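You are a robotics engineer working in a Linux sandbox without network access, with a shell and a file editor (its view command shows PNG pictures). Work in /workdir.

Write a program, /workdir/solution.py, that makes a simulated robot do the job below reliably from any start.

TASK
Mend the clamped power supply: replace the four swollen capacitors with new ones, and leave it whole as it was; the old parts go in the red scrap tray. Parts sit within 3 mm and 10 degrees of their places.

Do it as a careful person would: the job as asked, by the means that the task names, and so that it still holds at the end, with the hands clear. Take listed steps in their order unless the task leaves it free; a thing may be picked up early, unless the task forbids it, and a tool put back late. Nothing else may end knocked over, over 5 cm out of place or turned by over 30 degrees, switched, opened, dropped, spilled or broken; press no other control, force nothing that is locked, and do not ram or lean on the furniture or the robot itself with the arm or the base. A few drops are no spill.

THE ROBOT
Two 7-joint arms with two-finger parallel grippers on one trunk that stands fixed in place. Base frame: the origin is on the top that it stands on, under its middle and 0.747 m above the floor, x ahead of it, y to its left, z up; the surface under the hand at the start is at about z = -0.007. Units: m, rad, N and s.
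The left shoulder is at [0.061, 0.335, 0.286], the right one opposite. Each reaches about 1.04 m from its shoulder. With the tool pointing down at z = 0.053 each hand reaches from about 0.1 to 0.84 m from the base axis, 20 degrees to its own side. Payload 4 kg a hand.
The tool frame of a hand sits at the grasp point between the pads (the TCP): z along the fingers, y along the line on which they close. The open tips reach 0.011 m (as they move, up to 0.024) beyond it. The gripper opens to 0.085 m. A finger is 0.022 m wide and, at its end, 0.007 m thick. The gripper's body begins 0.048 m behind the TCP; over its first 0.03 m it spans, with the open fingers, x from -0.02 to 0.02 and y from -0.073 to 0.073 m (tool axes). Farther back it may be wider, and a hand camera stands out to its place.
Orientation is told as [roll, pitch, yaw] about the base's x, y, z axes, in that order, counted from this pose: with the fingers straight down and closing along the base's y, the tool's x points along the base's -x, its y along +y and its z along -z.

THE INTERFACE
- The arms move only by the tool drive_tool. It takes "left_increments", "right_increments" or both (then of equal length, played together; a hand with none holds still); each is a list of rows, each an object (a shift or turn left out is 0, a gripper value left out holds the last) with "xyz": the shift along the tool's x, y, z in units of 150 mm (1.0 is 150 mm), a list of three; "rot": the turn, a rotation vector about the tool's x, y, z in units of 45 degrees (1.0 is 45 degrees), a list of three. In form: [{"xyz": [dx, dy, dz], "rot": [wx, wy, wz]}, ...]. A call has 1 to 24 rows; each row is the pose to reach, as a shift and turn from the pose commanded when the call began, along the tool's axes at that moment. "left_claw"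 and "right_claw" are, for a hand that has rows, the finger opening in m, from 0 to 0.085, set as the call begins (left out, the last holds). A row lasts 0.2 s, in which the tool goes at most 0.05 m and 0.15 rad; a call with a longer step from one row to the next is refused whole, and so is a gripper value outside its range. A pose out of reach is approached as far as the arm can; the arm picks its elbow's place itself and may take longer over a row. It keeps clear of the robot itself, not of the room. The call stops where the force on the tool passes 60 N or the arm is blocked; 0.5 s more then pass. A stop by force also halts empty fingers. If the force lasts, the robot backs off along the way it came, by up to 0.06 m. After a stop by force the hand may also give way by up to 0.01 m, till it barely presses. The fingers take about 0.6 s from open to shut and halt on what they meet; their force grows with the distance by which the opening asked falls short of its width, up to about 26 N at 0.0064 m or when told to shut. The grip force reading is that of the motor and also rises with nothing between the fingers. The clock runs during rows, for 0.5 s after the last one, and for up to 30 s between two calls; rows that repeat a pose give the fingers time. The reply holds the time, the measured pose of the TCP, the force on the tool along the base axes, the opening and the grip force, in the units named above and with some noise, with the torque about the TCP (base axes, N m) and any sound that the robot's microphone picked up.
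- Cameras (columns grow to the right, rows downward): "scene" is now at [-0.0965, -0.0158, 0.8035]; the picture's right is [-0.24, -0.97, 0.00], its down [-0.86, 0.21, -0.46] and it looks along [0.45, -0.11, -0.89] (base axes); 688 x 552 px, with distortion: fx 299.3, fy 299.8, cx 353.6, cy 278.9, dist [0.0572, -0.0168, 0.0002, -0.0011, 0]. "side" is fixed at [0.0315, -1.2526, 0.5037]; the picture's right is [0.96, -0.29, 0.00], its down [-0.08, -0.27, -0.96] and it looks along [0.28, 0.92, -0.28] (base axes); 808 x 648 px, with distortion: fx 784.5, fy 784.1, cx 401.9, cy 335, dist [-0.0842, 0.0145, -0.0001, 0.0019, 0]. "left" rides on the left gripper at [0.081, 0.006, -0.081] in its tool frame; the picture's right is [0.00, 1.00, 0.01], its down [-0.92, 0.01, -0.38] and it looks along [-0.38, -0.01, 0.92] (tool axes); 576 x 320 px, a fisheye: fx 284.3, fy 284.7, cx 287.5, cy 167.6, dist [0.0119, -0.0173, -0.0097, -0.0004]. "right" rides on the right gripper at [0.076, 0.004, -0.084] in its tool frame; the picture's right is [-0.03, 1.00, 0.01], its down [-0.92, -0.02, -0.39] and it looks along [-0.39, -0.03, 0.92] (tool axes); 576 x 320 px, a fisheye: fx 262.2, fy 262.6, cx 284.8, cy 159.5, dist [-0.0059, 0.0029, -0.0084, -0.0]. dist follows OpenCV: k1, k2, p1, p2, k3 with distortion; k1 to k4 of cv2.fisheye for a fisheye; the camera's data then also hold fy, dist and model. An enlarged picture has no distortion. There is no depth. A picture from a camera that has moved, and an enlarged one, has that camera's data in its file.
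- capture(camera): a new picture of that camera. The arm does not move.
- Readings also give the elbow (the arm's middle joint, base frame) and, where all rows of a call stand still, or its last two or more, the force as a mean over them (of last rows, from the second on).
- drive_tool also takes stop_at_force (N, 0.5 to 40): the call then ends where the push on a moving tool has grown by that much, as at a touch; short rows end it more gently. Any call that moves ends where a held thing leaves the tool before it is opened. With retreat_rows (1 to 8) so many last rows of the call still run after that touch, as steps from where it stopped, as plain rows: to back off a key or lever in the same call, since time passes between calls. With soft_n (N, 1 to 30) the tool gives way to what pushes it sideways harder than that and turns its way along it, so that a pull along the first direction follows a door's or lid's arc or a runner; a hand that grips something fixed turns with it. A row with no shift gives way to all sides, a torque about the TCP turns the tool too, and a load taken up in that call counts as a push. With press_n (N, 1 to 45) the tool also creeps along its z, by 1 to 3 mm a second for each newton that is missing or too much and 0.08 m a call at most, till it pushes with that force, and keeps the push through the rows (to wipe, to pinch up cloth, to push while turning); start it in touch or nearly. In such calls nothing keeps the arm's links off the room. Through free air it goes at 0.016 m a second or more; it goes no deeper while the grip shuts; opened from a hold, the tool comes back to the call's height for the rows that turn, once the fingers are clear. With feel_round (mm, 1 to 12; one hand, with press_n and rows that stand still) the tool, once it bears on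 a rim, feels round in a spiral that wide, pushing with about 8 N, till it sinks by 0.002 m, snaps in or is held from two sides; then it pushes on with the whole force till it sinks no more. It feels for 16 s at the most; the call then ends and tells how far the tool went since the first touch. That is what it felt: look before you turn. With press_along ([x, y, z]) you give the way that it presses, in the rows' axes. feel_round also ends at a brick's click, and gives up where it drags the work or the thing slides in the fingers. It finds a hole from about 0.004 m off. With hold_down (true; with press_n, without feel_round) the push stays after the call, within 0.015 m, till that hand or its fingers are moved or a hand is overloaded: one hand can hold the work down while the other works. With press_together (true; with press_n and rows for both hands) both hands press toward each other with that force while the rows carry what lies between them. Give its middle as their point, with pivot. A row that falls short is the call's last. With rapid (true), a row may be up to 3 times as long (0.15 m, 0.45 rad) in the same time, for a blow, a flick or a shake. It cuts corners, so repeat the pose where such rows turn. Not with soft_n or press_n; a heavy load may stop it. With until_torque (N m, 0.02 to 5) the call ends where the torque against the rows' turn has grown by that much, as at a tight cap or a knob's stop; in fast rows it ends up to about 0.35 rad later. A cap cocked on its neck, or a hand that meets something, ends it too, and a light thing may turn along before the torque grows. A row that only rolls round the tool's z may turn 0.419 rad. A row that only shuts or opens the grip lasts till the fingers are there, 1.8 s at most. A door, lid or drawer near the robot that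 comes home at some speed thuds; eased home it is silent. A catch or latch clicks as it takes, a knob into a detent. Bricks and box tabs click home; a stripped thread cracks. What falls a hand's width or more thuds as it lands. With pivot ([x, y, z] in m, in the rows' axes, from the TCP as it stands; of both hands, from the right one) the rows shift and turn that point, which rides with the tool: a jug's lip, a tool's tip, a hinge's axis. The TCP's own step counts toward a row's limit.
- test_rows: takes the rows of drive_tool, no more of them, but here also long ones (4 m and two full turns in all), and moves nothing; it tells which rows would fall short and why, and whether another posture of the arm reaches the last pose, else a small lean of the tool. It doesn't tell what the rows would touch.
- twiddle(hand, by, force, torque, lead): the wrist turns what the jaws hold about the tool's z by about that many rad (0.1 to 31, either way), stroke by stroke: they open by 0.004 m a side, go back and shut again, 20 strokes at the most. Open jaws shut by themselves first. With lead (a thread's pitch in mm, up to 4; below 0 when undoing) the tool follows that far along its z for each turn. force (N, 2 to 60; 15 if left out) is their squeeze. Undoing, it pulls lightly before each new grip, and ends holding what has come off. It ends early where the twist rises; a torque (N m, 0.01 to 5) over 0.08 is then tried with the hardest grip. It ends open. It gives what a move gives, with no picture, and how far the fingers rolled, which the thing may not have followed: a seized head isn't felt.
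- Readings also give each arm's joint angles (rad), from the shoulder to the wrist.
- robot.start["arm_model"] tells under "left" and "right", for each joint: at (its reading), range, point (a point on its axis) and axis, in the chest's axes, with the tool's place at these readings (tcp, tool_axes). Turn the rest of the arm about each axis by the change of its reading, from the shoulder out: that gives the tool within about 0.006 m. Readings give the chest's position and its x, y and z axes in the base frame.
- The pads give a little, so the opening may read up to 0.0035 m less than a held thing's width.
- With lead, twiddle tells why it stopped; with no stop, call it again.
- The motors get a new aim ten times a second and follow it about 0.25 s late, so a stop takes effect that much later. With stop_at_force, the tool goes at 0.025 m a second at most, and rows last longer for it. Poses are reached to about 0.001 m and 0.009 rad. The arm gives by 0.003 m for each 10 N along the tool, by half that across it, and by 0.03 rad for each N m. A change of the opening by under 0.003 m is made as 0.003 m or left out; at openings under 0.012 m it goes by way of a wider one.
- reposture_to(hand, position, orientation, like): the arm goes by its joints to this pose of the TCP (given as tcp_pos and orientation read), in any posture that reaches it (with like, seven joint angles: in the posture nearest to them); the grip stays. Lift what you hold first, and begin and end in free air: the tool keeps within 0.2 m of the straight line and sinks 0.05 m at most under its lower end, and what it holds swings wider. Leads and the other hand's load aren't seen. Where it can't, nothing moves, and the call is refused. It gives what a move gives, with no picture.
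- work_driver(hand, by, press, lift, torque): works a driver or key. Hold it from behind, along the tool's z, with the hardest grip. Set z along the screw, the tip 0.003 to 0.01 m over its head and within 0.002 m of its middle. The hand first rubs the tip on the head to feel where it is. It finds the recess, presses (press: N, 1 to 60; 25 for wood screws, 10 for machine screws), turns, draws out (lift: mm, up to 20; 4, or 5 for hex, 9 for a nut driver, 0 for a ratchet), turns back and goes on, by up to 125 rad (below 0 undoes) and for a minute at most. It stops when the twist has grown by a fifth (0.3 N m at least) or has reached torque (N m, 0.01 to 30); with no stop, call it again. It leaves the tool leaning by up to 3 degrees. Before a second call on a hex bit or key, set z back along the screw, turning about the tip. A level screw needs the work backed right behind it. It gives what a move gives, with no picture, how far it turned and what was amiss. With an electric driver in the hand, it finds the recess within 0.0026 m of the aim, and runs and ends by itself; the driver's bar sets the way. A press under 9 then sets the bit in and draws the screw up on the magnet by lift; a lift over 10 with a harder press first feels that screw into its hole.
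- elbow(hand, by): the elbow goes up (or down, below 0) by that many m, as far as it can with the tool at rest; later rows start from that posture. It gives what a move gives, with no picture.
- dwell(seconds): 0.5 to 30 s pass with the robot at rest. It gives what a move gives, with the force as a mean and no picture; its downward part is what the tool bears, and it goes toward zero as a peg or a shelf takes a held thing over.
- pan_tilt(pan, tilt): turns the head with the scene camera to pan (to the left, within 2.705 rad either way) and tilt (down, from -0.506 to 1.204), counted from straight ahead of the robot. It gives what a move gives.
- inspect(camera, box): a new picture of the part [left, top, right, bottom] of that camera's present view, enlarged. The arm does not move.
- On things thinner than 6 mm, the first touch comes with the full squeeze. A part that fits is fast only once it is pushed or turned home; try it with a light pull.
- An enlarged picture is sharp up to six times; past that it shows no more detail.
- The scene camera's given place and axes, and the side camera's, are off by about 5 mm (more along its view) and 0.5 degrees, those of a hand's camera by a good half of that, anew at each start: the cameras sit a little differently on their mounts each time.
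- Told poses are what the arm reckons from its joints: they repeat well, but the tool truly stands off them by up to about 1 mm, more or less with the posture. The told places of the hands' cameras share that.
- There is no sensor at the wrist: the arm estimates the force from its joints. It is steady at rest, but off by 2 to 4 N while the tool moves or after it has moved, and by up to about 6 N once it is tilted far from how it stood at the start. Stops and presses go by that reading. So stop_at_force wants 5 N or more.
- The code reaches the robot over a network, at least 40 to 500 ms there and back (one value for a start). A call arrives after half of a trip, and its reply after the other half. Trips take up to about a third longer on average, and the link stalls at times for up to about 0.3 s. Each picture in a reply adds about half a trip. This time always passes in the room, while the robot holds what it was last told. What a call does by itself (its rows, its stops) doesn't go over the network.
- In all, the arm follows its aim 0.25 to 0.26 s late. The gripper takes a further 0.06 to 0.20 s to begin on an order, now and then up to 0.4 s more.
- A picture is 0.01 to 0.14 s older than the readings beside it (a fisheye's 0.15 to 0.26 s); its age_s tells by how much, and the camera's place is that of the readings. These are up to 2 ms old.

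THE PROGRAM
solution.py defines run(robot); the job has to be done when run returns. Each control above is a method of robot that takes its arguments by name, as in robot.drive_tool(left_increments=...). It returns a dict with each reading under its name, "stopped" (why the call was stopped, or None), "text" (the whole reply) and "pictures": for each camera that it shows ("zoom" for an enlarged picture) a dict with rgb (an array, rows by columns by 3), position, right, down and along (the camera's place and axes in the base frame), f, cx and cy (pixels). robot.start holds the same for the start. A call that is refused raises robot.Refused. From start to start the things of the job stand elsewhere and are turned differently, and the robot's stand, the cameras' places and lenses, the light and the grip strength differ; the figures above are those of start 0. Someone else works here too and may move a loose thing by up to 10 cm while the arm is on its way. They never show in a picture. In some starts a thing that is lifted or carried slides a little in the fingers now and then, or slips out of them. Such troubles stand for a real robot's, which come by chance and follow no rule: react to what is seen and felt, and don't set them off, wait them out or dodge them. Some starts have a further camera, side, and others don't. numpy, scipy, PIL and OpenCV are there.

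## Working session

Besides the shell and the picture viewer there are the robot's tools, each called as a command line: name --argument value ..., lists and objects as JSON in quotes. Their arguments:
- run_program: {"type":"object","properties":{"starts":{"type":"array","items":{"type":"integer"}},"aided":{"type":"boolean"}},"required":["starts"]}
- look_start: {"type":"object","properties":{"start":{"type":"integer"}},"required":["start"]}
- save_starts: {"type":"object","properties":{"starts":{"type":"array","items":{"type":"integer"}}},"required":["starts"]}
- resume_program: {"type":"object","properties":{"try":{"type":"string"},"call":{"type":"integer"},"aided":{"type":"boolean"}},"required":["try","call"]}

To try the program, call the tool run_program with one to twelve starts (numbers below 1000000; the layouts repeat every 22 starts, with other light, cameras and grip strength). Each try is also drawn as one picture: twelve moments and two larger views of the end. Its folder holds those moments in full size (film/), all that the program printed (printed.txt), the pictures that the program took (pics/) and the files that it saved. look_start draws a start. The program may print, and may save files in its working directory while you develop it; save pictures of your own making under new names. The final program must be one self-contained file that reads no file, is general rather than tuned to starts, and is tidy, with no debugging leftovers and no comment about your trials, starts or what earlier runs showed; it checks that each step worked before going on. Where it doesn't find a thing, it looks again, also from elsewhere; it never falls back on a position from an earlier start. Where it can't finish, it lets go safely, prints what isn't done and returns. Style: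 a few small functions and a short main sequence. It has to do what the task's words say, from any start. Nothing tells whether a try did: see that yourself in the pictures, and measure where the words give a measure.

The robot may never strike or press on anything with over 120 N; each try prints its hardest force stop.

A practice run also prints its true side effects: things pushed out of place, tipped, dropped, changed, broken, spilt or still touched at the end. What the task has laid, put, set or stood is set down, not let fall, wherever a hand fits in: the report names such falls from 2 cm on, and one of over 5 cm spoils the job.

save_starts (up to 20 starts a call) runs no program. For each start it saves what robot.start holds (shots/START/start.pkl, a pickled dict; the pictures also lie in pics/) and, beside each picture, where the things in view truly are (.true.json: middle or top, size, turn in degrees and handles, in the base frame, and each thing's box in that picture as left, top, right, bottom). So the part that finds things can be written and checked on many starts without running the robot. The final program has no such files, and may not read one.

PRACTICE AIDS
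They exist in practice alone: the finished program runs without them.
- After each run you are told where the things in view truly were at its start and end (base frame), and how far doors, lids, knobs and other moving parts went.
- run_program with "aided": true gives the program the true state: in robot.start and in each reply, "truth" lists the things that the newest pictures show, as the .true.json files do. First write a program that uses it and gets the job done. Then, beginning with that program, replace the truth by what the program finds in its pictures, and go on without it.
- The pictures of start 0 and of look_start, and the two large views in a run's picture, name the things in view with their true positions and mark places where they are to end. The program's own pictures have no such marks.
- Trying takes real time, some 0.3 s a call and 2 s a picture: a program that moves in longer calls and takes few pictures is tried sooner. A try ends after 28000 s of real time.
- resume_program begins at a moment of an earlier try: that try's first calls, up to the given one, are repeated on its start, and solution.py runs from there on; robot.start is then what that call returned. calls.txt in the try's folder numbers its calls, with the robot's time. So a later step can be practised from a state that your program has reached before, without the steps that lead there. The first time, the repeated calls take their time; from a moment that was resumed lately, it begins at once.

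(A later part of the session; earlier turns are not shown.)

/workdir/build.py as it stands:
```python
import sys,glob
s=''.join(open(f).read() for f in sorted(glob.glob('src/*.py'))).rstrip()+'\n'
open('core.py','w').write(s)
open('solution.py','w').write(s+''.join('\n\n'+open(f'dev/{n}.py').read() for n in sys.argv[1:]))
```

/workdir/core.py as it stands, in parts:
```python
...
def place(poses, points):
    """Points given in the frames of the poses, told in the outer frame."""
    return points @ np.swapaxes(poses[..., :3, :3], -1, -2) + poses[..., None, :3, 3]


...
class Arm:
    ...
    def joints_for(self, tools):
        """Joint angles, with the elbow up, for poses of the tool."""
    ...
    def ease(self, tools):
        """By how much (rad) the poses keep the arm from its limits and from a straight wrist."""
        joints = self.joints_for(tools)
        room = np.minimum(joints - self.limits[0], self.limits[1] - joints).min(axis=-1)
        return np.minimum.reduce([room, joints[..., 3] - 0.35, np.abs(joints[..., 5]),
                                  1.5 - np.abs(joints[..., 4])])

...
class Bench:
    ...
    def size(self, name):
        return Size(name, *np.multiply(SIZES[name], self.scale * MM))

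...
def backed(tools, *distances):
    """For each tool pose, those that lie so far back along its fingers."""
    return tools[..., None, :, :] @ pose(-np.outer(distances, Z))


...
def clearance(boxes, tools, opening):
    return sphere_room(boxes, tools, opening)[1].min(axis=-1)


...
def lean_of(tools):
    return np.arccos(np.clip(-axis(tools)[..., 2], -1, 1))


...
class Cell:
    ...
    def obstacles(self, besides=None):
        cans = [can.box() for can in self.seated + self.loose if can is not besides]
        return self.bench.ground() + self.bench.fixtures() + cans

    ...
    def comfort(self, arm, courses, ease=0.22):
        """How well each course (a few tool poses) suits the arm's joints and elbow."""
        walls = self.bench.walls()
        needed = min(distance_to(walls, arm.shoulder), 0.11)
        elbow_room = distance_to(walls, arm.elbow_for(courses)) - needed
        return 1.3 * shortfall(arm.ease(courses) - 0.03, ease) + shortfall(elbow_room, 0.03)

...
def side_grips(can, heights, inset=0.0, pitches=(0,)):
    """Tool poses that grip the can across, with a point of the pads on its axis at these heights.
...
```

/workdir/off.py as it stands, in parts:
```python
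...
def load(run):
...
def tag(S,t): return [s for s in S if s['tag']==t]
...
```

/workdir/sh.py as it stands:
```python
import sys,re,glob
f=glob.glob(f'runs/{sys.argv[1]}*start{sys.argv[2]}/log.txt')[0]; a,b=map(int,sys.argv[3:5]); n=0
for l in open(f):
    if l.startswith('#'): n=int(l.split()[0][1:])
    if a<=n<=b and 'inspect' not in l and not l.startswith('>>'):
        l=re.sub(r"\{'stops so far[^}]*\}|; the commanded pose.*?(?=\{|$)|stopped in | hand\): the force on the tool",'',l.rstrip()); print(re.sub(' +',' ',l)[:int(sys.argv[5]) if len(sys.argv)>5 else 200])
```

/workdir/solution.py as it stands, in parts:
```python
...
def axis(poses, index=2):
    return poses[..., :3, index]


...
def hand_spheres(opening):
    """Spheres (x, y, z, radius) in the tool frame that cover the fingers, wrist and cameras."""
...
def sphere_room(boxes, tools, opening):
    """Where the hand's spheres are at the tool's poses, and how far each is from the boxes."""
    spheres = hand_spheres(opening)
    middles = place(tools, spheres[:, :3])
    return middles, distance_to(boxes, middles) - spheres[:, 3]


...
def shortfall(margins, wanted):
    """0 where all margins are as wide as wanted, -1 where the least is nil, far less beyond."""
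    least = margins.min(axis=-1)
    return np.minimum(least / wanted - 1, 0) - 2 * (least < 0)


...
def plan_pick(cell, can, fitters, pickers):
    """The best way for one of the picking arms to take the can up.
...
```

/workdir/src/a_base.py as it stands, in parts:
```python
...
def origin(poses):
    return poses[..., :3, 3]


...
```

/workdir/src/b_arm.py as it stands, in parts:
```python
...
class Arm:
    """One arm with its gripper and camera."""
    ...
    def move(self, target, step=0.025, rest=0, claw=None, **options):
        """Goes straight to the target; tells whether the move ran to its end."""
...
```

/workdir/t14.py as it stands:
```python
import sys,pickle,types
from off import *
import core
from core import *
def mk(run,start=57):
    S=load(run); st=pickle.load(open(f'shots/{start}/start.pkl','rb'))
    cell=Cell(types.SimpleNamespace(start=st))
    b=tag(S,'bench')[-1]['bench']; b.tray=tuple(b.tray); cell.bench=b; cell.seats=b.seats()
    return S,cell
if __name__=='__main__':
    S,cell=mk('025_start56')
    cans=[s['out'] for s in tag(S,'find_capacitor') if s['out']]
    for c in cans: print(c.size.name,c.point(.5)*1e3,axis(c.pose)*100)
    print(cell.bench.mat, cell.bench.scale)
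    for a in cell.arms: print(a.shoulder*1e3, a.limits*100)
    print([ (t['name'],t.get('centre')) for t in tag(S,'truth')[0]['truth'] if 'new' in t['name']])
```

```bash
cd /workdir && diff <(sed -n '/^ROBOT_FEET/,/^$/p;/def choose/,/^$/p;/def comfort/,/^$/p;/^def side_grips/,/^def end/p' runs/022_start34/solution.py) <(sed -n '/^ROBOT_FEET/,/^$/p;/def choose/,/^$/p;/def comfort/,/^$/p;/^def side_grips/,/^def end/p' core.py); cat > t15.py <<'E'
from t14 import *
S,cell=mk('025_start56')
cans=[s['out'] for s in tag(S,'find_capacitor') if s['out']][2:4]; cell.loose=cans
np.set_printoptions(precision=2)
for can in cans:
    tools=side_grips(can, np.linspace(-0.1, 1.1, 5) * can.size.length, 0, np.linspace(-1.2, 1.2, 7)); tools=tools[lean_of(tools)<.75]
    co=backed(tools,.07,.03,.012,0)
    room=clearance(cell.obstacles(can),co,2*can.size.radius+.009).min(1)
    for arm in cell.arms:
        c=cell.comfort(arm,co); e=arm.ease(co).min(1)
        print(arm.name,'room max',room.max()*1e3,'comfort max',c.max(),'ease max',e.max())
        i=np.argsort(-c)[:5]; print(room[i]*1e3,c[i],arm.joints_for(tools[i]))
E
python t15.py
```

```text
7d6
<         elbow_room = distance_to(walls, arm.elbow_for(courses))
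9c8,9
<         return 1.3 * shortfall(arm.ease(courses) - 0.03, ease) + shortfall(elbow_room - needed, 0.03)
---
>         elbow_room = distance_to(walls, arm.elbow_for(courses)) - needed
>         return 1.3 * shortfall(arm.ease(courses) - 0.03, ease) + shortfall(elbow_room, 0.03)
11c11
<     def choose(self, courses, opening, arms=None, besides=None, wanted=0.015, bonus=0.0):
---
>     def choose(self, courses, opening, arms, besides=None, wanted=0.015, bonus=0.0):
15,16c15
<             self.comfort(arm, courses) - 0.08 * np.abs(arm.joints_for(courses[:, 0]) - arm.joints).max(axis=-1)
<             for arm in arms or self.arms]
---
>             self.comfort(arm, courses) - 0.08 * arm.turn_to(courses[:, 0]) for arm in arms]
18c17
<         return (arms or self.arms)[hand], index, merits.max()
---
>         return arms[hand], index, merits.max()
20c19
< def side_grips(can, heights, inset, pitches):
---
> def side_grips(can, heights, inset=0.0, pitches=(0,)):
23c22
<     That point lies just behind the tips and by the inset toward the can's top.
---
>     That point lies just behind the tips, and off their middle by the inset toward the can's top.
25c24
<     height, roll, pitch, flip, depth = combinations(heights, around(24), pitches, (0, np.pi), (4 * MM, 6 * MM))
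---
>     height, roll, pitch, flip = combinations(heights, around(24), pitches, (0, np.pi))
27,29c26,28
<     return (level @ pose(vectors(0, 0, height), vectors(0, 0, roll)) @ frame(0, Z, -X)
<             @ pose(turn=vectors(0, pitch, 0))
<             @ pose(vectors(-inset * np.cos(pitch), 0, depth - TIP), vectors(0, 0, flip)))
---
>     on_axis = level @ pose(vectors(0, 0, height), vectors(0, 0, roll)) @ frame(0, Z, -X)
>     to_tool = vectors(-inset * np.cos(pitch), 0, 0.6 * can.size.radius - TIP)
>     return on_axis @ pose(turn=vectors(0, pitch, 0)) @ pose(to_tool, vectors(0, 0, flip))
32,389c31
< def plan_pick(cell, can, fitters, pickers):
<     """The best way to pick the can up: its merit, its kind, the arm, the tool's pose, the opening.
< 
<     Taken by the "top" it can be fitted at once, by the "foot" it can be passed on to one of the
<     fitting hands; otherwise it has to be laid "aside" and taken anew.
<     """
<     size, width = can.size, 2 * can.size.radius
<     endways = side_grips(can, [(size.length - size.pin_length) / 2], 0, [0]) @ pose(turn=np.pi / 2 * Z)
<     kinds = [(0.0, "top", fitters, top_grips(can, around(24), TOP_DEPTH), width),
<              (0.0, "foot", [cell.other(arm) for arm in fitters],
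<               side_grips(can, [5 * MM], 6 * MM, (0, 0.2, 0.4)), width),
<              (-1.1, "aside", pickers, side_grips(can, np.linspace(-0.1, 1.1, 5) * size.length, 0,
<                                               (-1.2, -0.8, -0.4, 0, 0.4, 0.8, 1.2)), width),
<              (-1.8, "aside", pickers, np.vstack([endways @ pose(x * MM * X) for x in (-6, 0, 6)]),
<               size.length + size.pin_length)]
<     plans = []
<     for (worth, kind, arms, tools, span), gap in product(kinds, (4.5 * MM, 2.5 * MM)):
<         tools, arms = tools[lean_of(tools) < 0.75], [arm for arm in arms if arm in pickers]
<         if len(tools) and arms:
<             arm, index, merit = cell.choose(backed(tools, 0.07, 0.03, 0.012, 0), span + 2 * gap,
<                                             arms, can, 4 * MM, novelty(cell, tools))
<             plans.append((merit + worth + 400 * (gap - 4.5 * MM), kind, arm, tools[index], span + 2 * gap))
<     return max(plans, key=lambda plan: plan[0])
< 
< 
< def find_new_parts(cell, size):
<     """Brings the list of the loose capacitors up to date, till it has a new one of this size."""
<     def add(points):
<         for point in points:
<             if not any(can.is_at(point) for can in cell.loose):
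<                 examine(cell, point)
<         return any(can.size == size and not can.old for can in cell.loose)
< 
<     points = spot_new_parts(cell.head_views(2), cell.bench, cell.seated)
<     cell.loose = [can for can in cell.loose if any(map(can.is_at, points))]
<     if not add(points) and not any(add(spot_new_parts(views, cell.bench, cell.seated))
<                                    for views in cell.sweep()):
<         raise Setback(f"no new {size.name} capacitor is to be found")
< 
< 
< def examine(cell, point, old=False):
<     """Looks closely for a loose capacitor at the point, and lists it if there is one."""
<     try:
<         views = cell.close_views(point)
<     except Setback:
<         return None
<     can = find_capacitor(views, point, [cell.bench.size(name) for name in SIZES], old)
<     if not can or any(seat.is_at(can.point(0.5), 0.01) for seat in cell.seated):
<         return None
<     cell.loose = [known for known in cell.loose if not known.is_at(can.point(0.5), 0.012)] + [can]
<     return can
< 
< 
< def approach(cell, arm, can, target):
<     """Brings the hand over the can and looks whether it still lies there.
< 
<     Gives the can and the tool's target, both corrected by what is seen.
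<     """
<     cell.travel(arm, backed(target, 0.07)[0])
<     arm.grip(0.06)
<     cell.loose.remove(can)
<     offset = drift(arm.look(can.point(0.5), 0.04), can)
<     if offset is None:
<         raise Setback("the capacitor no longer lies where it did")
<     cell.tried_grips.append(target)
<     return can.moved(pose(offset)), pose(offset) @ target
< 
< 
< def pick_up_stray(cell, arm, size):
<     """Finds an old capacitor that has got out of the hand and picks it up."""
<     points = spot_changes(cell.first_views, cell.head_views(2), cell.bench)
<     can = next((can for point in points if (can := examine(cell, point, True)) and can.size == size), None)
<     if not can:
<         raise Setback("the old capacitor that got away is not to be found")
<     *_, target, opening = plan_pick(cell, can, cell.arms, [arm])
<     grasp(arm, *approach(cell, arm, can, target), opening, across=False)
<     draw_out(arm, 0.09)
< 
< 
< def pick_up_new(cell, seat):
<     """Gets a new capacitor for the seat into a hand, by its top; gives that arm."""
<     uprights = backed(top_grips(seat, around(12), TOP_DEPTH), 0, 0.06)
<     fitters = [arm for arm in cell.arms if np.median(cell.comfort(arm, uprights)) > -0.8]
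<     find_new_parts(cell, seat.size)
<     cans = [can for can in cell.loose if can.size == seat.size and not can.old]
<     for _ in range(4):
<         _, kind, arm, target, opening, can = max(
<             ((*plan_pick(cell, can, fitters, cell.arms), can) for can in cans), key=lambda plan: plan[0])
<         can, target = approach(cell, arm, can, target)
<         if kind == "top":
<             take_by_top(arm, can, seat)
<         else:
<             grasp(arm, can, target, opening, across=kind == "foot")
<         draw_out(arm, 0.09)
<         cell.tried_grips.pop()
<         if kind != "aside":
<             return arm if kind == "top" else hand_over(cell, arm, seat)
<         cans = [examine(cell, lay_aside(cell, arm))]
<         if not cans[0] or cans[0].size != seat.size:
<             break
<     raise Setback("the new capacitor can't be taken by its foot")
< 
< 
< def plan_meeting(cell, giver):
<     """Poses of the two tools in which the free hand has the can's top between its fingers."""
<     taker, held = cell.other(giver), giver.load
<     takes = top_grips(held, around(12), TOP_DEPTH)
<     mine, theirs = hand_spheres(giver.opening), hand_spheres(giver.opening + 0.016)
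<     mine, theirs = mine[mine[:, 3] > 9 * MM], theirs[theirs[:, 3] > 9 * MM]
<     turned = takes[:, None] @ pose(turn=np.outer((-0.4, 0, 0.4), Z))
<     gaps = norm(place(turned, theirs[:, :3])[..., None, :] - mine[:, :3], axis=-1) - mine[:, 3] - theirs[:, 3:]
<     gaps = gaps.min(axis=(1, 2, 3))
<     takes = takes[gaps >= min(gaps.max(), 0.012)]
<     apart = np.arccos(-axis(held.pose)[2])
<     x, y, z, heading, share = combinations((0.32, 0.38, 0.44), (-0.05, 0.03, 0.11, 0.19), (0.07, 0.11, 0.17),
<                                            (-0.4, 0, 0.4), (0.35, 0.5, 0.65))
<     across = circle(heading + np.sign(taker.shoulder[1]) * np.pi / 2)
<     tops = [np.sin(tilt)[:, None] * across + np.cos(tilt)[:, None] * Z
<             for tilt in (apart * (1 - share), np.pi - apart * share)]
<     gives = frame(vectors(x, y, z + origin(cell.bench.mat)[2]), tops[1] + 0.05 * X, tops[0]) @ inv(
<         frame(held.point(1), Z + 0.05 * X, axis(held.pose)))
<     boxes = cell.obstacles()
<     merit = -(4 * z + 0.1 * np.abs(giver.joints_for(gives) - giver.joints).max(axis=1))[:, None]
<     for arm, courses in ((giver, backed(gives[:, None], 0.07, 0)), (taker, backed(gives[:, None] @ takes, 0.06, 0))):
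<         merit = merit + 3 * shortfall(clearance(boxes, courses, 0.045), 0.03) + cell.comfort(arm, courses, 0.4)
<     place_index, take_index = np.unravel_index(merit.argmax(), merit.shape)
<     return gives[place_index], gives[place_index] @ takes[take_index]
< 
< 
< def look_at_top(arm, can):
<     """The new can ahead of the hand as views from two sides show it, with its stripe."""
<     start, views = arm.aim, []
<     for side in (0.025, -0.025):
<         arm.move(start @ pose((-0.02, side, 0)), rest=2, claw=0.06)
<         views.append(arm.look(can.point(0.7), 0.035))
<     seen, score = fit_top(views, can, 3 * MM, 0.08)
<     seen, clearness = find_stripe(views, seen)
<     if score < 0.55 or clearness < 0.1:
<         raise Setback("the capacitor's top and stripe are not to be seen")
<     return seen
< 
< 
< def take_by_top(arm, can, seat):
<     """Grips the can ahead of the hand by its top, so that the wrist can turn its stripe to the mark."""
<     seen, opening = look_at_top(arm, can), 2 * can.size.radius + 14 * MM
<     facing = axis(arm.aim, 0) @ seen.pose[:3, :3]
<     turns = np.array([0, 0.2, -0.2, 0.4, -0.4])
<     yaws = np.arctan2(facing[1], facing[0]) + turns
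<     wrist_room = arm.limits[1, 6] - np.abs(arm.joints_for(top_grips(seat, yaws, TOP_DEPTH))[:, 6])
<     target = top_grips(seen, yaws[np.minimum(wrist_room, 0.3).argmax()], TOP_DEPTH)
<     arm.move(backed(target, 0.04)[0], claw=opening)
<     grasp(arm, seen, target, opening)
< 
< 
< def hand_over(cell, giver, seat):
<     """Passes the can to the other hand; gives that arm."""
<     taker = cell.other(giver)
<     give, take = plan_meeting(cell, giver)
<     cell.travel(giver, give)
<     check_hold(giver, across=True)
<     taker.grip(0.06)
<     cell.travel(taker, backed(take, 0.06)[0], alone=False)
<     take_by_top(taker, giver.load.moved(giver.pose), seat)
<     giver.grip(giver.opening + 12 * MM)
<     giver.move(backed(give, 0.07)[0])
<     return taker
< 
< 
< def measure_load(arm):
<     """Finds, with the hand's camera, how the can now sits in the fingers."""
<     check_hold(arm, across=True)
<     can = arm.load.moved(arm.pose)
<     can, score = fit_top([arm.look(can.point(0.5), 0.03)], can, 2.5 * MM, 0.1)
<     if score < 0.6:
<         raise Setback("the capacitor sits askew in the fingers")
<     arm.load = can.moved(inv(arm.pose))
< 
< 
< def measure_seat(cell, arm, seat):
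<     """Brings the can over the seat and gives the seat as the hand's camera shows it."""
<     hover, views = pose(0.06 * Z) @ seat.pose @ inv(arm.load.pose), []
<     cell.travel(arm, hover)
<     for side in (0.03, -0.03):
<         arm.move(hover @ pose((-0.005, side, 0)), rest=2)
<         views.append(arm.look(origin(seat.pose), 0.03))
<     seen, contrast = fit_seat(views, seat)
<     if contrast < 0.2:
<         raise Setback("the empty seat is not to be seen")
<     return seen
< 
< 
< def set_on_holes(arm, seat):
<     """Lowers the can, stripe to the mark, till its pins touch; gives the tool's pose for home."""
<     for height in (0.035, 0.012):
<         arm.move(pose(height * Z) @ seat.pose @ inv(arm.load.pose), step=0.012, rest=2)
<         measure_load(arm)
<     home = seat.pose @ inv(arm.load.pose)
<     arm.move(pose(9 * MM * Z) @ home, step=3 * MM, rest=1)
<     arm.shift(origin(home - arm.pose) * [1, 1, 0], rest=1)
<     arm.shift(-0.011 * Z, step=MM, stop_at_force=6)
<     return home
< 
< 
< def press_home(arm, seat):
<     """Gets the can's pins into the seat's holes, presses till it snaps in, and lets go."""
<     def press(force, **options):
<         if "snap" not in arm.sounds:
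<             arm.move(arm.aim, rest=6, press_n=force, press_along=(-arm.aim[2, :3]).tolist(), **options)
< 
<     def in_holes():
<         return origin(arm.pose - home)[2] < 0.7 * seat.size.pin_length
< 
<     for _ in range(4):
<         home = set_on_holes(arm, seat)
<         press(10)
<         if not in_holes():
<             press(15, feel_round=2.5)
<         for force in (16, 22, 30):
<             if in_holes():
<                 press(force)
<         if "snap" in arm.sounds:
<             arm.grip(arm.opening + 12 * MM)
<             arm.move(backed(arm.aim, 0.06)[0], step=0.012)
<             return
<         draw_out(arm, 0.02)
<     raise Setback("the capacitor doesn't snap into its seat")
< 
< 
< # ---------------------------------------------------------------- the job
< 
< def remove_old(cell, seat):
<     if not cell.scrapper:
<         cell.scrapper, cell.laying = plan_scrapping(cell)
<     if seat in cell.seated:
<         pull_out(cell, seat)
<     elif tray_has_more(cell, cell.scrapper, seat.size):
<         return
<     else:
<         pick_up_stray(cell, cell.scrapper, seat.size)
<     scrap(cell, cell.scrapper, seat.size)
< 
< 
< def fit_new(cell, seat):
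<     arm = pick_up_new(cell, seat)
<     for _ in range(3):
<         seen = measure_seat(cell, arm, seat)
<         press_home(arm, seen)
<         can = look_at_top(arm, seen)
<         error = inv(seen.pose) @ can.pose
<         if norm(origin(error)) < 3 * MM and norm(rotation_vector(error)) < np.radians(10):
<             cell.seated.append(seat)
<             return
<         take_by_top(arm, can, seat)
<         draw_out(arm, 0.06)
<     raise Setback("the new capacitor doesn't sit as it should")
< 
< 
< def let_go(cell):
<     """Draws the hands back from the work, lays down on the mat what they hold, and parks them."""
<     for arm in sorted(cell.arms, key=lambda arm: arm.holding):
<         with suppress(Setback):
<             if not arm.parked:
<                 arm.move(backed(arm.aim, 0.04)[0])
<             if arm.holding:
<                 lay_aside(cell, arm)
<             cell.park(arm)
< 
< 
< def attempt(task, step, cell, *arguments):
<     """Tries a step several times; tells whether it is done, and prints it if it is not."""
<     for _ in range(ATTEMPTS):
<         try:
<             step(cell, *arguments)
<             return True
<         except (Setback, cell.robot.Refused) as setback:
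<             reason = setback
<         let_go(cell)
<         cell.gazes.rotate(not cell.first_views)
<     print(f"Not done: {task} ({reason}), and all that comes after it.")
<     return False
< 
< 
< def run(robot):
<     cell = Cell(robot)
<     if attempt("finding the power supply and the tray", survey, cell):
<         for (task, step), seat in product((("scrapping a swollen", remove_old), ("fitting a new", fit_new)),
<                                           cell.seated):
<             if not attempt(f"{task} {seat.size.name} capacitor", step, cell, seat):
<                 return
<         let_go(cell)
< 
< 
< import pickle, traceback, time as _time
< LOG=open('log.txt','w',buffering=1); STORE=[]
< np.set_printoptions(precision=1,suppress=True,linewidth=200)
< def log(*a): print(*a,file=LOG)
< _vi=View.__init__
< def _init(self,picture,correction=np.eye(4)):
<     _vi(self,picture,correction); self.pic=picture
< View.__init__=_init
< def pack(v):
<     if isinstance(v,View): return dict(v.pic,position=v.eye,right=v.axes[:,0],down=v.axes[:,1],along=v.axes[:,2],rgb=None,n=v.pic['n'])
<     if isinstance(v,(list,tuple)): return [pack(x) for x in v]
<     if isinstance(v,dict): return {k:pack(x) for k,x in v.items()}
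<     if hasattr(v,'__dataclass_fields__'): return dict(pack(vars(v)),cls=type(v).__name__)
<     return v
< def keep(tag,**k):
<     STORE.append(dict(pack(k),tag=tag)); pickle.dump(STORE,open('store.pkl','wb'))
< class Spy:
<     def __init__(s,r): s.r=r; s.start=r.start; s.Refused=r.Refused; s.n=0; s.truth=r.start.get('truth')
<     def __getattr__(s,name):
<         def call(**k):
<             try: o=getattr(s.r,name)(**k)
<             except s.r.Refused as e: log('REFUSED',name,e); raise
<             s.n+=1
<             if name=='inspect':
<                 o['pictures']['zoom']['n']=s.n; s.truth=o.get('truth')
<                 cv2.imwrite(f'z{s.n}.jpg',o['pictures']['zoom']['rgb'][...,::-1],[cv2.IMWRITE_JPEG_QUALITY,98,cv2.IMWRITE_JPEG_SAMPLING_FACTOR,cv2.IMWRITE_JPEG_SAMPLING_FACTOR_444])
<                 log(f'#{s.n}',name,k['camera'])
<             else:
<                 for h in('left','right'):
<                     if k.get('hand')==h or h+'_increments' in k:
<                         if h+'_tcp_pos' not in o: log(f'#{s.n}',name,o['text'][:200]); continue
<                         log(f'#{s.n}',round(o['time']),name[:5],h[0],np.array(o[h+'_tcp_pos'])*1e3,np.degrees(o[h+'_orientation']).round().astype(int),'F',np.array(o[h+'_wrist_force']),'w',round(o[h+'_grip_width']*1e3,1),'q3',round(o[h+'_joint angles'][2],2),
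<                             {a:(round(b,4) if isinstance(b,float) else b) for a,b in k.items() if 'incr' not in a and a not in('hand','position','orientation','like')} or '',(o['stopped'] or '')[:160],
<                             {a:b for a,b in o.items() if not a.startswith(('left','right','chest','head','stopped')) and a not in('text','truth','pictures','time','stops so far')} or '')
<             return o
<         return call
< def brief(v):
<     if isinstance(v,Capacitor): return f'<{v.size.name} {origin(v.pose)*1e3} z{(axis(v.pose)*100).round().astype(int)} x{(axis(v.pose,0)*100).round().astype(int)}>'
<     if isinstance(v,Arm): return v.name
<     if isinstance(v,np.ndarray) and v.shape==(4,4): return f'{origin(v)*1e3} z{(axis(v)*100).round().astype(int)} x{(axis(v,0)*100).round().astype(int)}'
<     if isinstance(v,np.ndarray): return str(v*1e3)
<     if isinstance(v,(list,tuple)): return '('+', '.join(map(brief,v))+')'
<     return f'{v:.3f}' if isinstance(v,float) else str(v)
< def trace(name,store=False):
<     f=globals()[name]
<     def g(*a,**k):
<         if not store: log('>>',name)
<         o=f(*a,**k); log('<<',name,brief(o))
<         if store: keep(name,args=a,out=o,now=SPY[0].truth)
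<         return o
<     globals()[name]=g
< SPY=[]
< for n in 'fit_top find_stripe drift spot_changes fit_seat find_capacitor spot_new_parts find_tray fit_rectangle'.split(): trace(n,True)
< for n in 'plan_pick plan_meeting pull_out scrap press_home lay_aside take_by_top tray_has_more measure_mat'.split(): trace(n)
< 
< 
< _run=run
< _si=Setback.__init__
< Setback.__init__=lambda s,*a:(_si(s,*a),log('SETBACK',*a))[0]
< _survey=survey
< def survey(c):
<     _survey(c); keep('bench',bench=c.bench,head=c.head_error); log('BENCH',brief(list(vars(c.bench).values())))
< def run(robot):
<     robot=Spy(robot); SPY.append(robot); keep('truth',truth=robot.start.get('truth'))
<     try: _run(robot); log('END')
<     except Exception: log(traceback.format_exc())
---
> def end_grips(can):
left room max 2.131757214521946 comfort max 0.0 ease max 0.8153726548402488
[ -8.57 -34.92  -6.11 -67.34 -91.94] [0. 0. 0. 0. 0.] [[-1.21  0.99  0.    1.42 -1.01  0.58 -0.33]
 [-1.24  1.08  0.    1.08 -0.52  0.9   2.19]
 [-1.24  1.08  0.    1.08 -0.52  0.9  -0.95]
 [-1.67  1.    0.    1.47  1.21  0.57  0.27]
 [-1.65  1.07  0.    1.14  0.67  0.86  0.94]]
right room max 2.131757214521946 comfort max 0.0 ease max 0.35448512331872983
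[-10.21  -9.79  -8.96  -9.37  -8.54] [0. 0. 0. 0. 0.] [[-0.02  0.84  0.    2.28 -0.1   0.78 -0.01]
 [-0.02  0.84  0.    2.25 -0.09  0.8  -0.01]
 [-0.02  0.84  0.    2.2  -0.09  0.85 -0.01]
 [-0.02  0.84  0.    2.23 -0.09  0.83 -0.01]
 [-0.01  0.84  0.    2.18 -0.08  0.88 -0.02]]
left room max 2.3687470706142193 comfort max 0.0 ease max 0.6048365782217456
[-61.88 -61.87 -84.34 -84.34  -6.01] [0. 0. 0. 0. 0.] [[-1.48  1.06  0.    1.23  0.62  0.51  0.45]
 [-1.48  1.06  0.    1.23  0.62  0.51 -2.7 ]
 [-1.62  1.32  0.    0.66  0.69  1.19  0.42]
 [-1.62  1.32  0.    0.66  0.69  1.19 -2.72]
 [-1.23  1.07  0.    1.15 -0.53  0.59 -1.49]]
right room max 2.3687470706142193 comfort max 0.0 ease max 0.47480937589081584
[-10.22 -10.22  -7.04  -7.04 -10.29] [0. 0. 0. 0. 0.] [[-0.26  0.83  0.    2.12 -0.09  0.85 -1.  ]
 [-0.26  0.83  0.    2.12 -0.09  0.85  2.14]
 [-0.61  0.74  0.    2.25  0.18  0.68 -1.5 ]
 [-0.61  0.74  0.    2.25  0.18  0.68  1.64]
 [-0.24  0.83  0.    2.1  -0.08  0.86 -1.  ]]
```

```bash
cd /workdir && cat > t15.py <<'E'
from t14 import *
S,cell=mk('025_start56')
cans=[s['out'] for s in tag(S,'find_capacitor') if s['out']][2:4]; cell.loose=cans
np.set_printoptions(precision=2)
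for can in cans:
    tools=side_grips(can, np.linspace(-0.1, 1.1, 5) * can.size.length, 0, np.linspace(-1.2, 1.2, 7)); tools=tools[lean_of(tools)<.75]
    co=backed(tools,.07,.03,.012,0)
    _,rooms=sphere_room(cell.obstacles(can),co,2*can.size.radius+.009); room=rooms.min((1,2)); who=rooms.min(1).argmin(1)
    for arm in cell.arms:
        c=cell.comfort(arm,co); m=2*shortfall(room[:,None],.004)+c-lean_of(tools)
        for i in np.argsort(-m)[:3]: print(arm.name,m[i].round(2),(room[i]*1e3).round(1),hand_spheres(.026)[who[i]]*1e3,c[i].round(2),arm.joints_for(tools[i]),axis(tools[i]))
    p=plan_pick(cell,can,cell.arms,cell.arms); print(p.merit,p.kind,p.arm.name)
E
python t15.py; grep -A1 "^ROBOT_FEET" runs/022_start34/solution.py; grep -n "body = \[" runs/022_start34/solution.py
```

```text
left -6.75 0.1 [ 10.5 -13.5  23.    0.7] -4.43 [-1.24  1.31  0.    0.48 -0.34  1.45 -1.26] [-0.34 -0.03 -0.94]
left -7.51 2.1 [10.5 13.5 23.   0.7] -6.15 [-1.29  1.54  0.    0.   -0.31  1.91 -1.49] [-0.36  0.21 -0.91]
left -7.97 1.2 [10.5 13.5 23.   0.7] -6.15 [-1.28  1.54  0.    0.   -0.31  1.91 -1.48] [-0.36  0.21 -0.91]
right -5.55 2.1 [10.5 13.5 23.   0.7] -4.19 [-0.41  0.63  0.    2.55  0.13  0.39 -0.68] [-0.36  0.21 -0.91]
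right -5.88 1.2 [10.5 13.5 23.   0.7] -4.05 [-0.39  0.63  0.    2.53  0.14  0.42 -0.67] [-0.36  0.21 -0.91]
right -6.21 0.3 [10.5 13.5 23.   0.7] -3.92 [-0.38  0.63  0.    2.5   0.15  0.44 -0.67] [-0.36  0.21 -0.91]
-7.29726639352598 aside right
left -6.97 2.4 [-10.5 -20.   23.    0.7] -6.15 [-1.35  1.51  0.    0.   -0.01  1.63  1.07] [-0.01 -0.   -1.  ]
left -6.97 2.4 [10.5 20.  23.   0.7] -6.15 [-1.35  1.51  0.    0.   -0.01  1.63 -2.07] [-0.01 -0.   -1.  ]
left -7.01 2.3 [-10.5 -20.   23.    0.7] -6.15 [-1.34  1.51  0.    0.   -0.01  1.63  1.08] [-0.01 -0.   -1.  ]
right -6.07 2.3 [-10.5 -20.   23.    0.7] -5.21 [-0.34  0.56  0.    2.72  0.03 -0.13  2.05] [-0.01 -0.   -1.  ]
right -6.07 2.3 [10.5 20.  23.   0.7] -5.21 [-0.34  0.56  0.    2.72  0.03 -0.13 -1.09] [-0.01 -0.   -1.  ]
right -6.11 2.4 [-10.5 -20.   23.    0.7] -5.28 [-0.38  0.57  0.    2.73  0.03 -0.15  2.01] [-0.01 -0.   -1.  ]
-6.210895689909264 foot right
ROBOT_FEET = [(-60, 65, -45, 45, 130), (-160, 10, -35, 35, 900),
              (5, 115, 275, 385, 350), (5, 115, -385, -275, 350)]
171:    body = [(0, 0, -78, 38), (0, 0, -120, 46), (0, 0, -170, 50), (0, 0, -230, 50), (0, 0, -310, 65)]
```

```bash
cd /workdir && cat > t16.py <<'E'
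from off import *
from core import *
n=0
for d in sorted(glob.glob('runs/02[1-5]_start*')):
    try: S=pickle.load(open(d+'/store.pkl','rb'))
    except Exception: continue
    out=[]
    for s in S:
        if s['tag']=='fit_top':
            a,b=s['args'][1]['pose'],s['out'][0]['pose']; L=s['args'][1]['size']['length']; n+=1
            e=place(b,L*Z)[0]-place(a,L*Z)[0]
            if norm(e)>0.0028: out.append(f"#{s['args'][0][-1]['n']}v{len(s['args'][0])} {e*1e3} z{a[2,2]:.1f}")
    if out: print(d[5:],' | '.join(out)[:260])
print(n)
E
python t16.py
```

```text
021_start22 #299v1 [-1.6 -0.   2.9] z1.0 | #353v2 [0.4 3.1 0.2] z0.5
021_start25 #254v1 [ 0.3 -0.4 -3.5] z1.0 | #286v2 [-1.7 -2.8  0.5] z0.9
021_start28 #257v1 [ 0.9 -0.2  3.6] z1.0 | #269v2 [-0.4  3.6 -0. ] z1.0
021_start29 #161v2 [0.7 2.5 0.9] z0.5 | #384v1 [-0.   2.3  2.4] z1.0
021_start30 #162v2 [-0.2  1.9  3.3] z0.5
021_start33 #212v2 [ 0.5  2.3 -1.6] z0.9 | #359v1 [-2.2  9.7 17.8] z1.0 | #361v1 [-2.4 10.6 10.7] z1.0 | #398v2 [-1.5 -1.7  3.9] z0.9
021_start37 #189v2 [-2.9 -0.3  0.1] z1.0 | #211v2 [-0.6 -2.2  1.8] z0.9
021_start38 #292v2 [-1.1 -1.   2.5] z0.9
022_start23 #169v2 [-0.1 -2.7  1.6] z0.7 | #393v2 [-1.  -0.3 -3. ] z1.0 | #397v2 [1.  0.8 2.9] z1.0
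022_start27 #253v2 [-2.   0.5  3.3] z0.7 | #401v2 [-2.9 -1.1 -0.1] z0.7
022_start35 #270v2 [3.2 0.9 1.5] z1.0 | #295v2 [-1.4 -1.9  2.1] z0.7
022_start37 #169v2 [-0.4 -3.1 -0.5] z0.7 | #319v2 [-2.  2.  3.] z0.8
022_start40 #240v2 [ 2.1  3.6 -1.1] z0.5
022_start41 #261v2 [-1.1  3.   0.7] z0.9 | #311v2 [1.7 2.9 1.3] z0.7 | #408v2 [1.8 2.7 1.6] z0.7
022_start43 #166v2 [-0.6  2.8  2.2] z0.4 | #218v2 [-0.4 -2.9  0.9] z0.7 | #273v2 [-1.2 -2.8  1.4] z0.7
024_start55 #206v2 [ 2.   2.6 -5.3] z0.5 | #339v2 [1.7 2.5 2.1] z0.5
025_start42 #312v2 [0.7 3.1 0.9] z0.5
025_start46 #310v1 [ 2.7 -2.9  3. ] z1.0
025_start47 #189v2 [ 0.3  2.8 -2.3] z0.5 | #379v2 [ 0.3  3.6 -1.8] z0.5
025_start56 #258v2 [-1.5 -3.  -1.4] z0.7
025_start59 #170v2 [-2.  -2.  -0.9] z0.7 | #223v2 [-2.3 -2.3  0.5] z0.7 | #278v2 [-1.7  2.6  4.2] z0.9
025_start62 #386v2 [ 0.2 -0.1  3.2] z0.7
025_start63 #247v2 [-0.4  2.7  1.7] z0.7 | #298v2 [-1.3  2.6  2.6] z0.7 | #374v2 [-0.9  1.7  2.9] z0.7
025_start65 #166v2 [ 0.9  3.3 -0.8] z0.7 | #313v2 [-1.  -2.7  1.1] z0.7
609
```

```bash
cd /workdir && sed -n 262,268p runs/025_start45/calls.txt | cut -c1-250; sed -n 205,210p runs/025_start50/calls.txt | cut -c1-400; cat > dev/watch.py <<'E'
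def run(robot):
    np.set_printoptions(precision=0,suppress=True,linewidth=200)
    arm=Arm(robot,'right'); arm.claw=0
    arm.move(backed(arm.aim, 0.078)[0], step=0.015, rest=1)
    print(arm.reading['time'],arm.reading['stopped'],origin(arm.pose)*1e3,arm.opening)
    for i in range(8):
        o=robot.capture(camera='scene')
        print(o.get('time'),o.get('heard'),[np.array(t['centre'])*1e3 for t in o['truth'] if t['name'].startswith('new') and 'centre' in t and t['centre'][0]<0.25])
E
python build.py watch
```

```text
262 591.8 s drive_tool
263 594.4 s drive_tool
264 596.0 s drive_tool
265 598.0 s drive_tool
266 599.9 s drive_tool
267 601.3 s drive_tool
268 606.1 s reposture_to
205 387.6 s drive_tool
206 389.3 s drive_tool
207 391.3 s drive_tool
208 393.1 s reposture_to
209 394.1 s drive_tool
210 398.5 s reposture_to
```

resume_program --try "025_start45" --call 265 --aided true

```text
start 45: the program crashed; ended at 598 s after 0 calls; force stops 0; side effects: pb new3 is still touched; picture: runs/026_start45/film.png
truly, at the start (base frame, m): new capacitor middle [0.187, 0.089, 0.022], turned 176.0 degrees; new capacitor middle [0.137, -0.134, 0.011], turned 47.0 degrees; new capacitor middle [0.171, 0.0, 0.012], turned -180.0 degrees; new capacitor middle [0.174, -0.157, 0.012], turned -131.0 degrees; swollen capacitor middle [0.466, 0.003, 0.049], turned 176.0 degrees; swollen capacitor middle [0.462, -0.053, 0.049], turned 176.0 degrees; swollen capacitor middle [0.365, 0.049, 0.047], turned 176.0 degrees; swollen capacitor middle [0.361, -0.001, 0.047], turned 176.0 degrees; red scrap tray top [0.754, -0.053, 0.014], turned -44.0 degrees; capacitor leaflet middle [0.499, -0.306, 0.139], turned -180.0 degrees; clamped power supply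 middle [0.421, -0.006, 0.033], turned 176.0 degrees; blue job board middle [0.548, -0.148, 0.01], turned -180.0 degrees; red scrap tray middle [0.754, -0.053, 0.028], turned -44.0 degrees
truly, at the end (base frame, m): new capacitor middle [0.462, -0.053, 0.048], turned 176.0 degrees; new capacitor middle [0.466, 0.003, 0.048], turned 176.0 degrees; new capacitor middle [0.168, 0.001, 0.024], turned 169.0 degrees; new capacitor middle [0.174, -0.157, 0.012], turned -129.0 degrees; swollen capacitor middle [0.74, -0.023, 0.027], turned -146.0 degrees; swollen capacitor middle [0.717, -0.065, 0.027], turned -145.0 degrees; swollen capacitor middle [0.763, -0.071, 0.023], turned 31.0 degrees; swollen capacitor middle [0.789, -0.044, 0.023], turned -150.0 degrees; red scrap tray top [0.754, -0.053, 0.014], turned -44.0 degrees; clamped power supply middle [0.421, -0.006, 0.033], turned 176.0 degrees; blue job board middle [0.548, -0.148, 0.01], turned -180.0 degrees; capacitor leaflet middle [0.499, -0.306, 0.139], turned -180.0 degrees
Traceback (most recent call last):
  File "solution.py", line 1484, in run
    arm=Arm(robot,'right'); arm.claw=0
  File "solution.py", line 188, in __init__
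    self.lens = robot.start["pictures"][name]
                ~~~~~~~~~~~~~~~~~~~~~~~^^^^^^
KeyError: 'right'
```

```bash
cd /workdir && cat > dev/watch.py <<'E'
def run(robot):
    np.set_printoptions(precision=0,suppress=True,linewidth=200)
    robot.start['pictures']={n:dict(position=[0,0,0],right=[1,0,0],along=[0,0,1]) for n in('left','right')}
    arm=Arm(robot,'right'); arm.claw=0
    arm.move(backed(arm.aim, 0.078)[0], step=0.015, rest=1)
    print(arm.reading['time'],arm.reading['stopped'],origin(arm.pose)*1e3,arm.opening)
    for i in range(8):
        o=robot.capture(camera='scene')
        print(o.get('time'),o.get('heard'),[np.array(t['centre'])*1e3 for t in o['truth'] if t['name'].startswith('new') and 'centre' in t and t['centre'][0]<0.25])
E
python build.py watch
```

```text
(no output)
```

resume_program --try "025_start45" --call 265 --aided true

```text
start 45: the program ran to its end; ended at 605 s after 9 calls; force stops 0; side effects: pb new3 on the floor; picture: runs/027_start45/film.png
truly, at the start (base frame, m): new capacitor middle [0.187, 0.089, 0.022], turned 176.0 degrees; new capacitor middle [0.137, -0.134, 0.011], turned 47.0 degrees; new capacitor middle [0.171, 0.0, 0.012], turned -180.0 degrees; new capacitor middle [0.174, -0.157, 0.012], turned -131.0 degrees; swollen capacitor middle [0.466, 0.003, 0.049], turned 176.0 degrees; swollen capacitor middle [0.462, -0.053, 0.049], turned 176.0 degrees; swollen capacitor middle [0.365, 0.049, 0.047], turned 176.0 degrees; swollen capacitor middle [0.361, -0.001, 0.047], turned 176.0 degrees; red scrap tray top [0.754, -0.053, 0.014], turned -44.0 degrees; capacitor leaflet middle [0.499, -0.306, 0.139], turned -180.0 degrees; clamped power supply middle [0.421, -0.006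, 0.033], turned 176.0 degrees; blue job board middle [0.548, -0.148, 0.01], turned -180.0 degrees; red scrap tray middle [0.754, -0.053, 0.028], turned -44.0 degrees
truly, at the end (base frame, m): new capacitor middle [0.462, -0.053, 0.048], turned 176.0 degrees; new capacitor middle [0.466, 0.003, 0.048], turned 176.0 degrees; new capacitor middle [-0.416, -0.187, -0.733], turned 1.0 degrees; new capacitor middle [0.173, -0.157, 0.012], turned -129.0 degrees; swollen capacitor middle [0.74, -0.023, 0.027], turned -146.0 degrees; swollen capacitor middle [0.717, -0.065, 0.027], turned -145.0 degrees; swollen capacitor middle [0.763, -0.071, 0.023], turned 31.0 degrees; swollen capacitor middle [0.789, -0.044, 0.023], turned -150.0 degrees; red scrap tray top [0.754, -0.053, 0.014], turned -44.0 degrees; clamped power supply middle [0.421, -0.006, 0.033], turned 176.0 degrees; blue job board middle [0.548, -0.148, 0.01], turned -180.0 degrees; capacitor leaflet middle [0.499, -0.306, 0.139], turned -180.0 degrees
599.9 stopped in row 6 (right hand): the held thing left the tool; the commanded pose is now the measured one [172.   2. 119.] 0.0
None None [array([  90., -122.,    7.]), array([ 173., -157.,   12.])]
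None None [array([   4., -188.,    7.]), array([ 173., -157.,   12.])]
None None [array([ -75., -241.,  -29.]), array([ 173., -157.,   12.])]
None None [array([-284., -185., -693.]), array([ 173., -157.,   12.])]
None None [array([-413., -187., -733.]), array([ 173., -157.,   12.])]
None None [array([-416., -187., -733.]), array([ 173., -157.,   12.])]
None None [array([-416., -187., -733.]), array([ 173., -157.,   12.])]
None None [array([-416., -187., -733.]), array([ 173., -157.,   12.])]
```

```bash
cd /workdir && cat > dev/watch.py <<'E'
def run(robot):
    np.set_printoptions(precision=0,suppress=True,linewidth=200)
    robot.start['pictures']={n:dict(position=[0,0,0],right=[1,0,0],along=[0,0,1]) for n in('left','right')}
    arm=Arm(robot,'right'); arm.claw=0
    for i in range(10):
        arm.move(backed(arm.aim, 0.01)[0], step=0.015, rest=0)
        o=robot.capture(camera='right')
        print(arm.reading['time'],(arm.reading['stopped'] or '')[:20],origin(arm.pose)*1e3,arm.opening,arm.reading['right_grip_force'],[np.array(t['centre'])*1e3 for t in o['truth'] if t['name'].startswith('new') and 'centre' in t and t['centre'][0]<0.25][:1])
E
python build.py watch
```

```text
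(no output)
```

resume_program --try "025_start45" --call 265 --aided true

```text
start 45: the program ran to its end; ended at 616 s after 20 calls; force stops 0; side effects: none; picture: runs/028_start45/film.png
truly, at the start (base frame, m): new capacitor middle [0.187, 0.089, 0.022], turned 176.0 degrees; new capacitor middle [0.137, -0.134, 0.011], turned 47.0 degrees; new capacitor middle [0.171, 0.0, 0.012], turned -180.0 degrees; new capacitor middle [0.174, -0.157, 0.012], turned -131.0 degrees; swollen capacitor middle [0.466, 0.003, 0.049], turned 176.0 degrees; swollen capacitor middle [0.462, -0.053, 0.049], turned 176.0 degrees; swollen capacitor middle [0.365, 0.049, 0.047], turned 176.0 degrees; swollen capacitor middle [0.361, -0.001, 0.047], turned 176.0 degrees; red scrap tray top [0.754, -0.053, 0.014], turned -44.0 degrees; capacitor leaflet middle [0.499, -0.306, 0.139], turned -180.0 degrees; clamped power supply middle [0.421, -0.006, 0.033], turned 176.0 degrees; blue job board middle [0.548, -0.148, 0.01], turned -180.0 degrees; red scrap tray middle [0.754, -0.053, 0.028], turned -44.0 degrees
truly, at the end (base frame, m): new capacitor middle [0.462, -0.053, 0.048], turned 176.0 degrees; new capacitor middle [0.466, 0.003, 0.048], turned 176.0 degrees; new capacitor middle [0.19, -0.019, 0.019], turned -57.0 degrees; new capacitor middle [0.173, -0.157, 0.012], turned -129.0 degrees; swollen capacitor middle [0.74, -0.023, 0.027], turned -146.0 degrees; swollen capacitor middle [0.717, -0.065, 0.027], turned -145.0 degrees; swollen capacitor middle [0.763, -0.071, 0.023], turned 31.0 degrees; swollen capacitor middle [0.789, -0.044, 0.023], turned -150.0 degrees; red scrap tray top [0.754, -0.053, 0.014], turned -44.0 degrees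; clamped power supply middle [0.421, -0.006, 0.033], turned 176.0 degrees; blue job board middle [0.548, -0.148, 0.01], turned -180.0 degrees; capacitor leaflet middle [0.499, -0.306, 0.139], turned -180.0 degrees
599.1  [180.   1.  61.] 0.0173 36.8 [array([167.,   0.,  33.])]
601.0  [179.   1.  72.] 0.0173 36.8 [array([166.,   0.,  43.])]
602.9  [178.   2.  82.] 0.0149 1.8 [array([189., -18.,  19.])]
604.3 stopped in row 1 (ri [178.   2.  84.] 0.0 30.1 [array([190., -19.,  19.])]
606.0  [176.   1.  93.] 0.0 29.5 [array([190., -19.,  19.])]
607.8  [175.   2. 103.] 0.0 29.9 [array([190., -19.,  19.])]
609.5  [173.   1. 114.] 0.0 29.5 [array([190., -19.,  19.])]
611.4  [172.   2. 123.] 0.0 29.9 [array([190., -19.,  19.])]
613.2  [170.   2. 134.] 0.0 29.4 [array([190., -19.,  19.])]
615.1  [169.   1. 144.] 0.0 30.1 [array([190., -19.,  19.])]
```

```bash
cd /workdir
python sh.py 025 65 274 300 200 | grep -v inspect; echo ...;  python sh.py 025 65 340 356 200 | grep -v inspect
```

```text
<< spot_new_parts ([118.6 -66.2 3.9], [ 66.7 -136.2 3.9])
<< plan_pick (-2.607, foot, left, [115.6 -84.3 19.8] z[ 0 2 -100] x[-38 -92 -2], 0.022)
<< plan_pick (-1.399, foot, left, [ 77.8 -129. 19.7] z[ -1 0 -100] x[-45 -89 0], 0.026)
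#278 575 repos l [461. -0.1 509.5] [ 11 31 161] F [-1.6 -1.9 -1.4] w 59.7 q3 -0.04
#279 579 repos l [ 82.2 -105.9 113.9] [ 0 0 80] F [-1.1 -0.8 -1. ] w 59.7 q3 0.01
#280 581 repos l [ 78.9 -129.5 89.6] [ 0 0 63] F [-1.4 -0.4 -1. ] w 59.7 q3 -0.03
#281 582 drive l [ 78.9 -129.4 89.9] [ 0 0 63] F [-1.4 -0.5 -1. ] w 59.7 q3 -0.03 {'left_claw': 0.06}
<< drift [ 0.7 0.8 -0. ]
#283 584 drive l [ 79. -128.2 47.9] [ 0 0 63] F [-1.3 -0.3 0.4] w 26.8 q3 -0.04 {'left_claw': 0.0264}
#284 587 drive l [ 79. -128.5 20. ] [ 0 0 63] F [-2.8 0.1 0.7] w 26.8 q3 -0.04 {'stop_at_force': 8}
#285 588 drive l [ 79. -128.2 19.8] [ 0 0 63] F [-3.2 -0.2 0.3] w 0.0 q3 -0.04 {'left_claw': 0.0}
SETBACK the left hand doesn't hold the capacitor
#286 590 drive l [ 79. -128.2 19.7] [ 0 0 63] F [-3. -0.1 0.3] w 26.8 q3 -0.04 {'left_claw': 0.0264}
#287 592 drive l [ 79.1 -127.7 49.3] [ 0 0 63] F [-1.8 0.6 -0.8] w 26.8 q3 -0.04
#288 593 drive l [ 79.4 -128. 89.6] [ 0 0 63] F [-2.5 -0.5 -0.1] w 26.8 q3 -0.04
#289 595 repos l [ 89.3 -114. 152.9] [-1 2 70] F [-1.3 -0.9 -0.5] w 26.8 q3 -0.01
#290 597 repos l [ 348.4 -123. 340.3] [-7 16 95] F [-1.9 -0.7 -3.5] w 26.8 q3 0.01
#291 601 repos l [421.4 330.6 801.3] [-27 55 149] F [-2.8 0.3 -0.7] w 26.8 q3 0.02
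<< spot_new_parts ([ 10.8 -115.5 3.9], [118.6 -66.4 3.9])
SETBACK the left hand finds no clear way
<< plan_pick (-2.608, foot, left, [115.6 -84.3 19.8] z[ 0 2 -100] x[-38 -92 -2], 0.022)
#297 612 repos l [115.7 -86.4 90.2] [ 0 -1 68] F [-1.2 0.6 -1.1] w 26.8 q3 -0.04
#298 613 drive l [115.7 -86.4 90.1] [ 0 -1 68] F [-1.2 0.6 -1.1] w 60.0 q3 -0.04 {'left_claw': 0.06}
<< drift [ 0.3 -0.8 0. ]
#300 615 drive l [116.2 -85.8 47.8] [ 0 -1 68] F [-0.5 -0.6 -1.2] w 22.8 q3 -0.04 {'left_claw': 0.0224}
...
#340 708 drive r [288.7 -37.8 123.9] [ 0 0 134] F [-0.3 0.4 0. ] w 60.0 q3 -0.01 {'right_claw': 0.06}
#342 711 drive r [324.4 -4.1 123.7] [ 0 0 134] F [-1.6 -0.5 0.5] w 60.0 q3 -0.0 {'right_claw': 0.06}
<< fit_top (<small [320.8 -35.4 31.8] z[ -1 6 100] x[ 3 100 -6]>, 1.020)
<< find_stripe (<small [320.8 -35.4 31.8] z[ -1 6 100] x[ 3 100 -6]>, 0.58503103)
#344 717 repos r [ 420.6 -330.5 801.5] [-27 55 148] F [-0.8 3.5 -2. ] w 60.0 q3 0.02
<< spot_new_parts ([ 10.6 -115.7 3.9])
SETBACK the left hand finds no clear way
#350 726 repos l [ 434.6 -165.8 226.2] [ 0 0 180] F [-1.8 1. -1.4] w 30.0 q3 -0.0
#351 728 drive l [ 434.9 -165.6 225.8] [ 0 0 180] F [-1. 0.9 -1.6] w 85.1 q3 -0.0 {'left_claw': 0.085}
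#353 731 drive l [334. -94.9 225.5] [ 0 0 180] F [-1. -1. -1.5] w 85.1 q3 -0.02 {'left_claw': 0.085}
#355 734 drive l [ 334.4 -235.2 225.4] [ 0 0 180] F [-1.9 -1.4 -0.6] w 85.1 q3 -0.01 {'left_claw': 0.085}
<< spot_new_parts ([ 17.4 -120.8 3.9], [324. 55.4 41.9], [397.5 53. 41.9], [447.5 51. 41.9])
```

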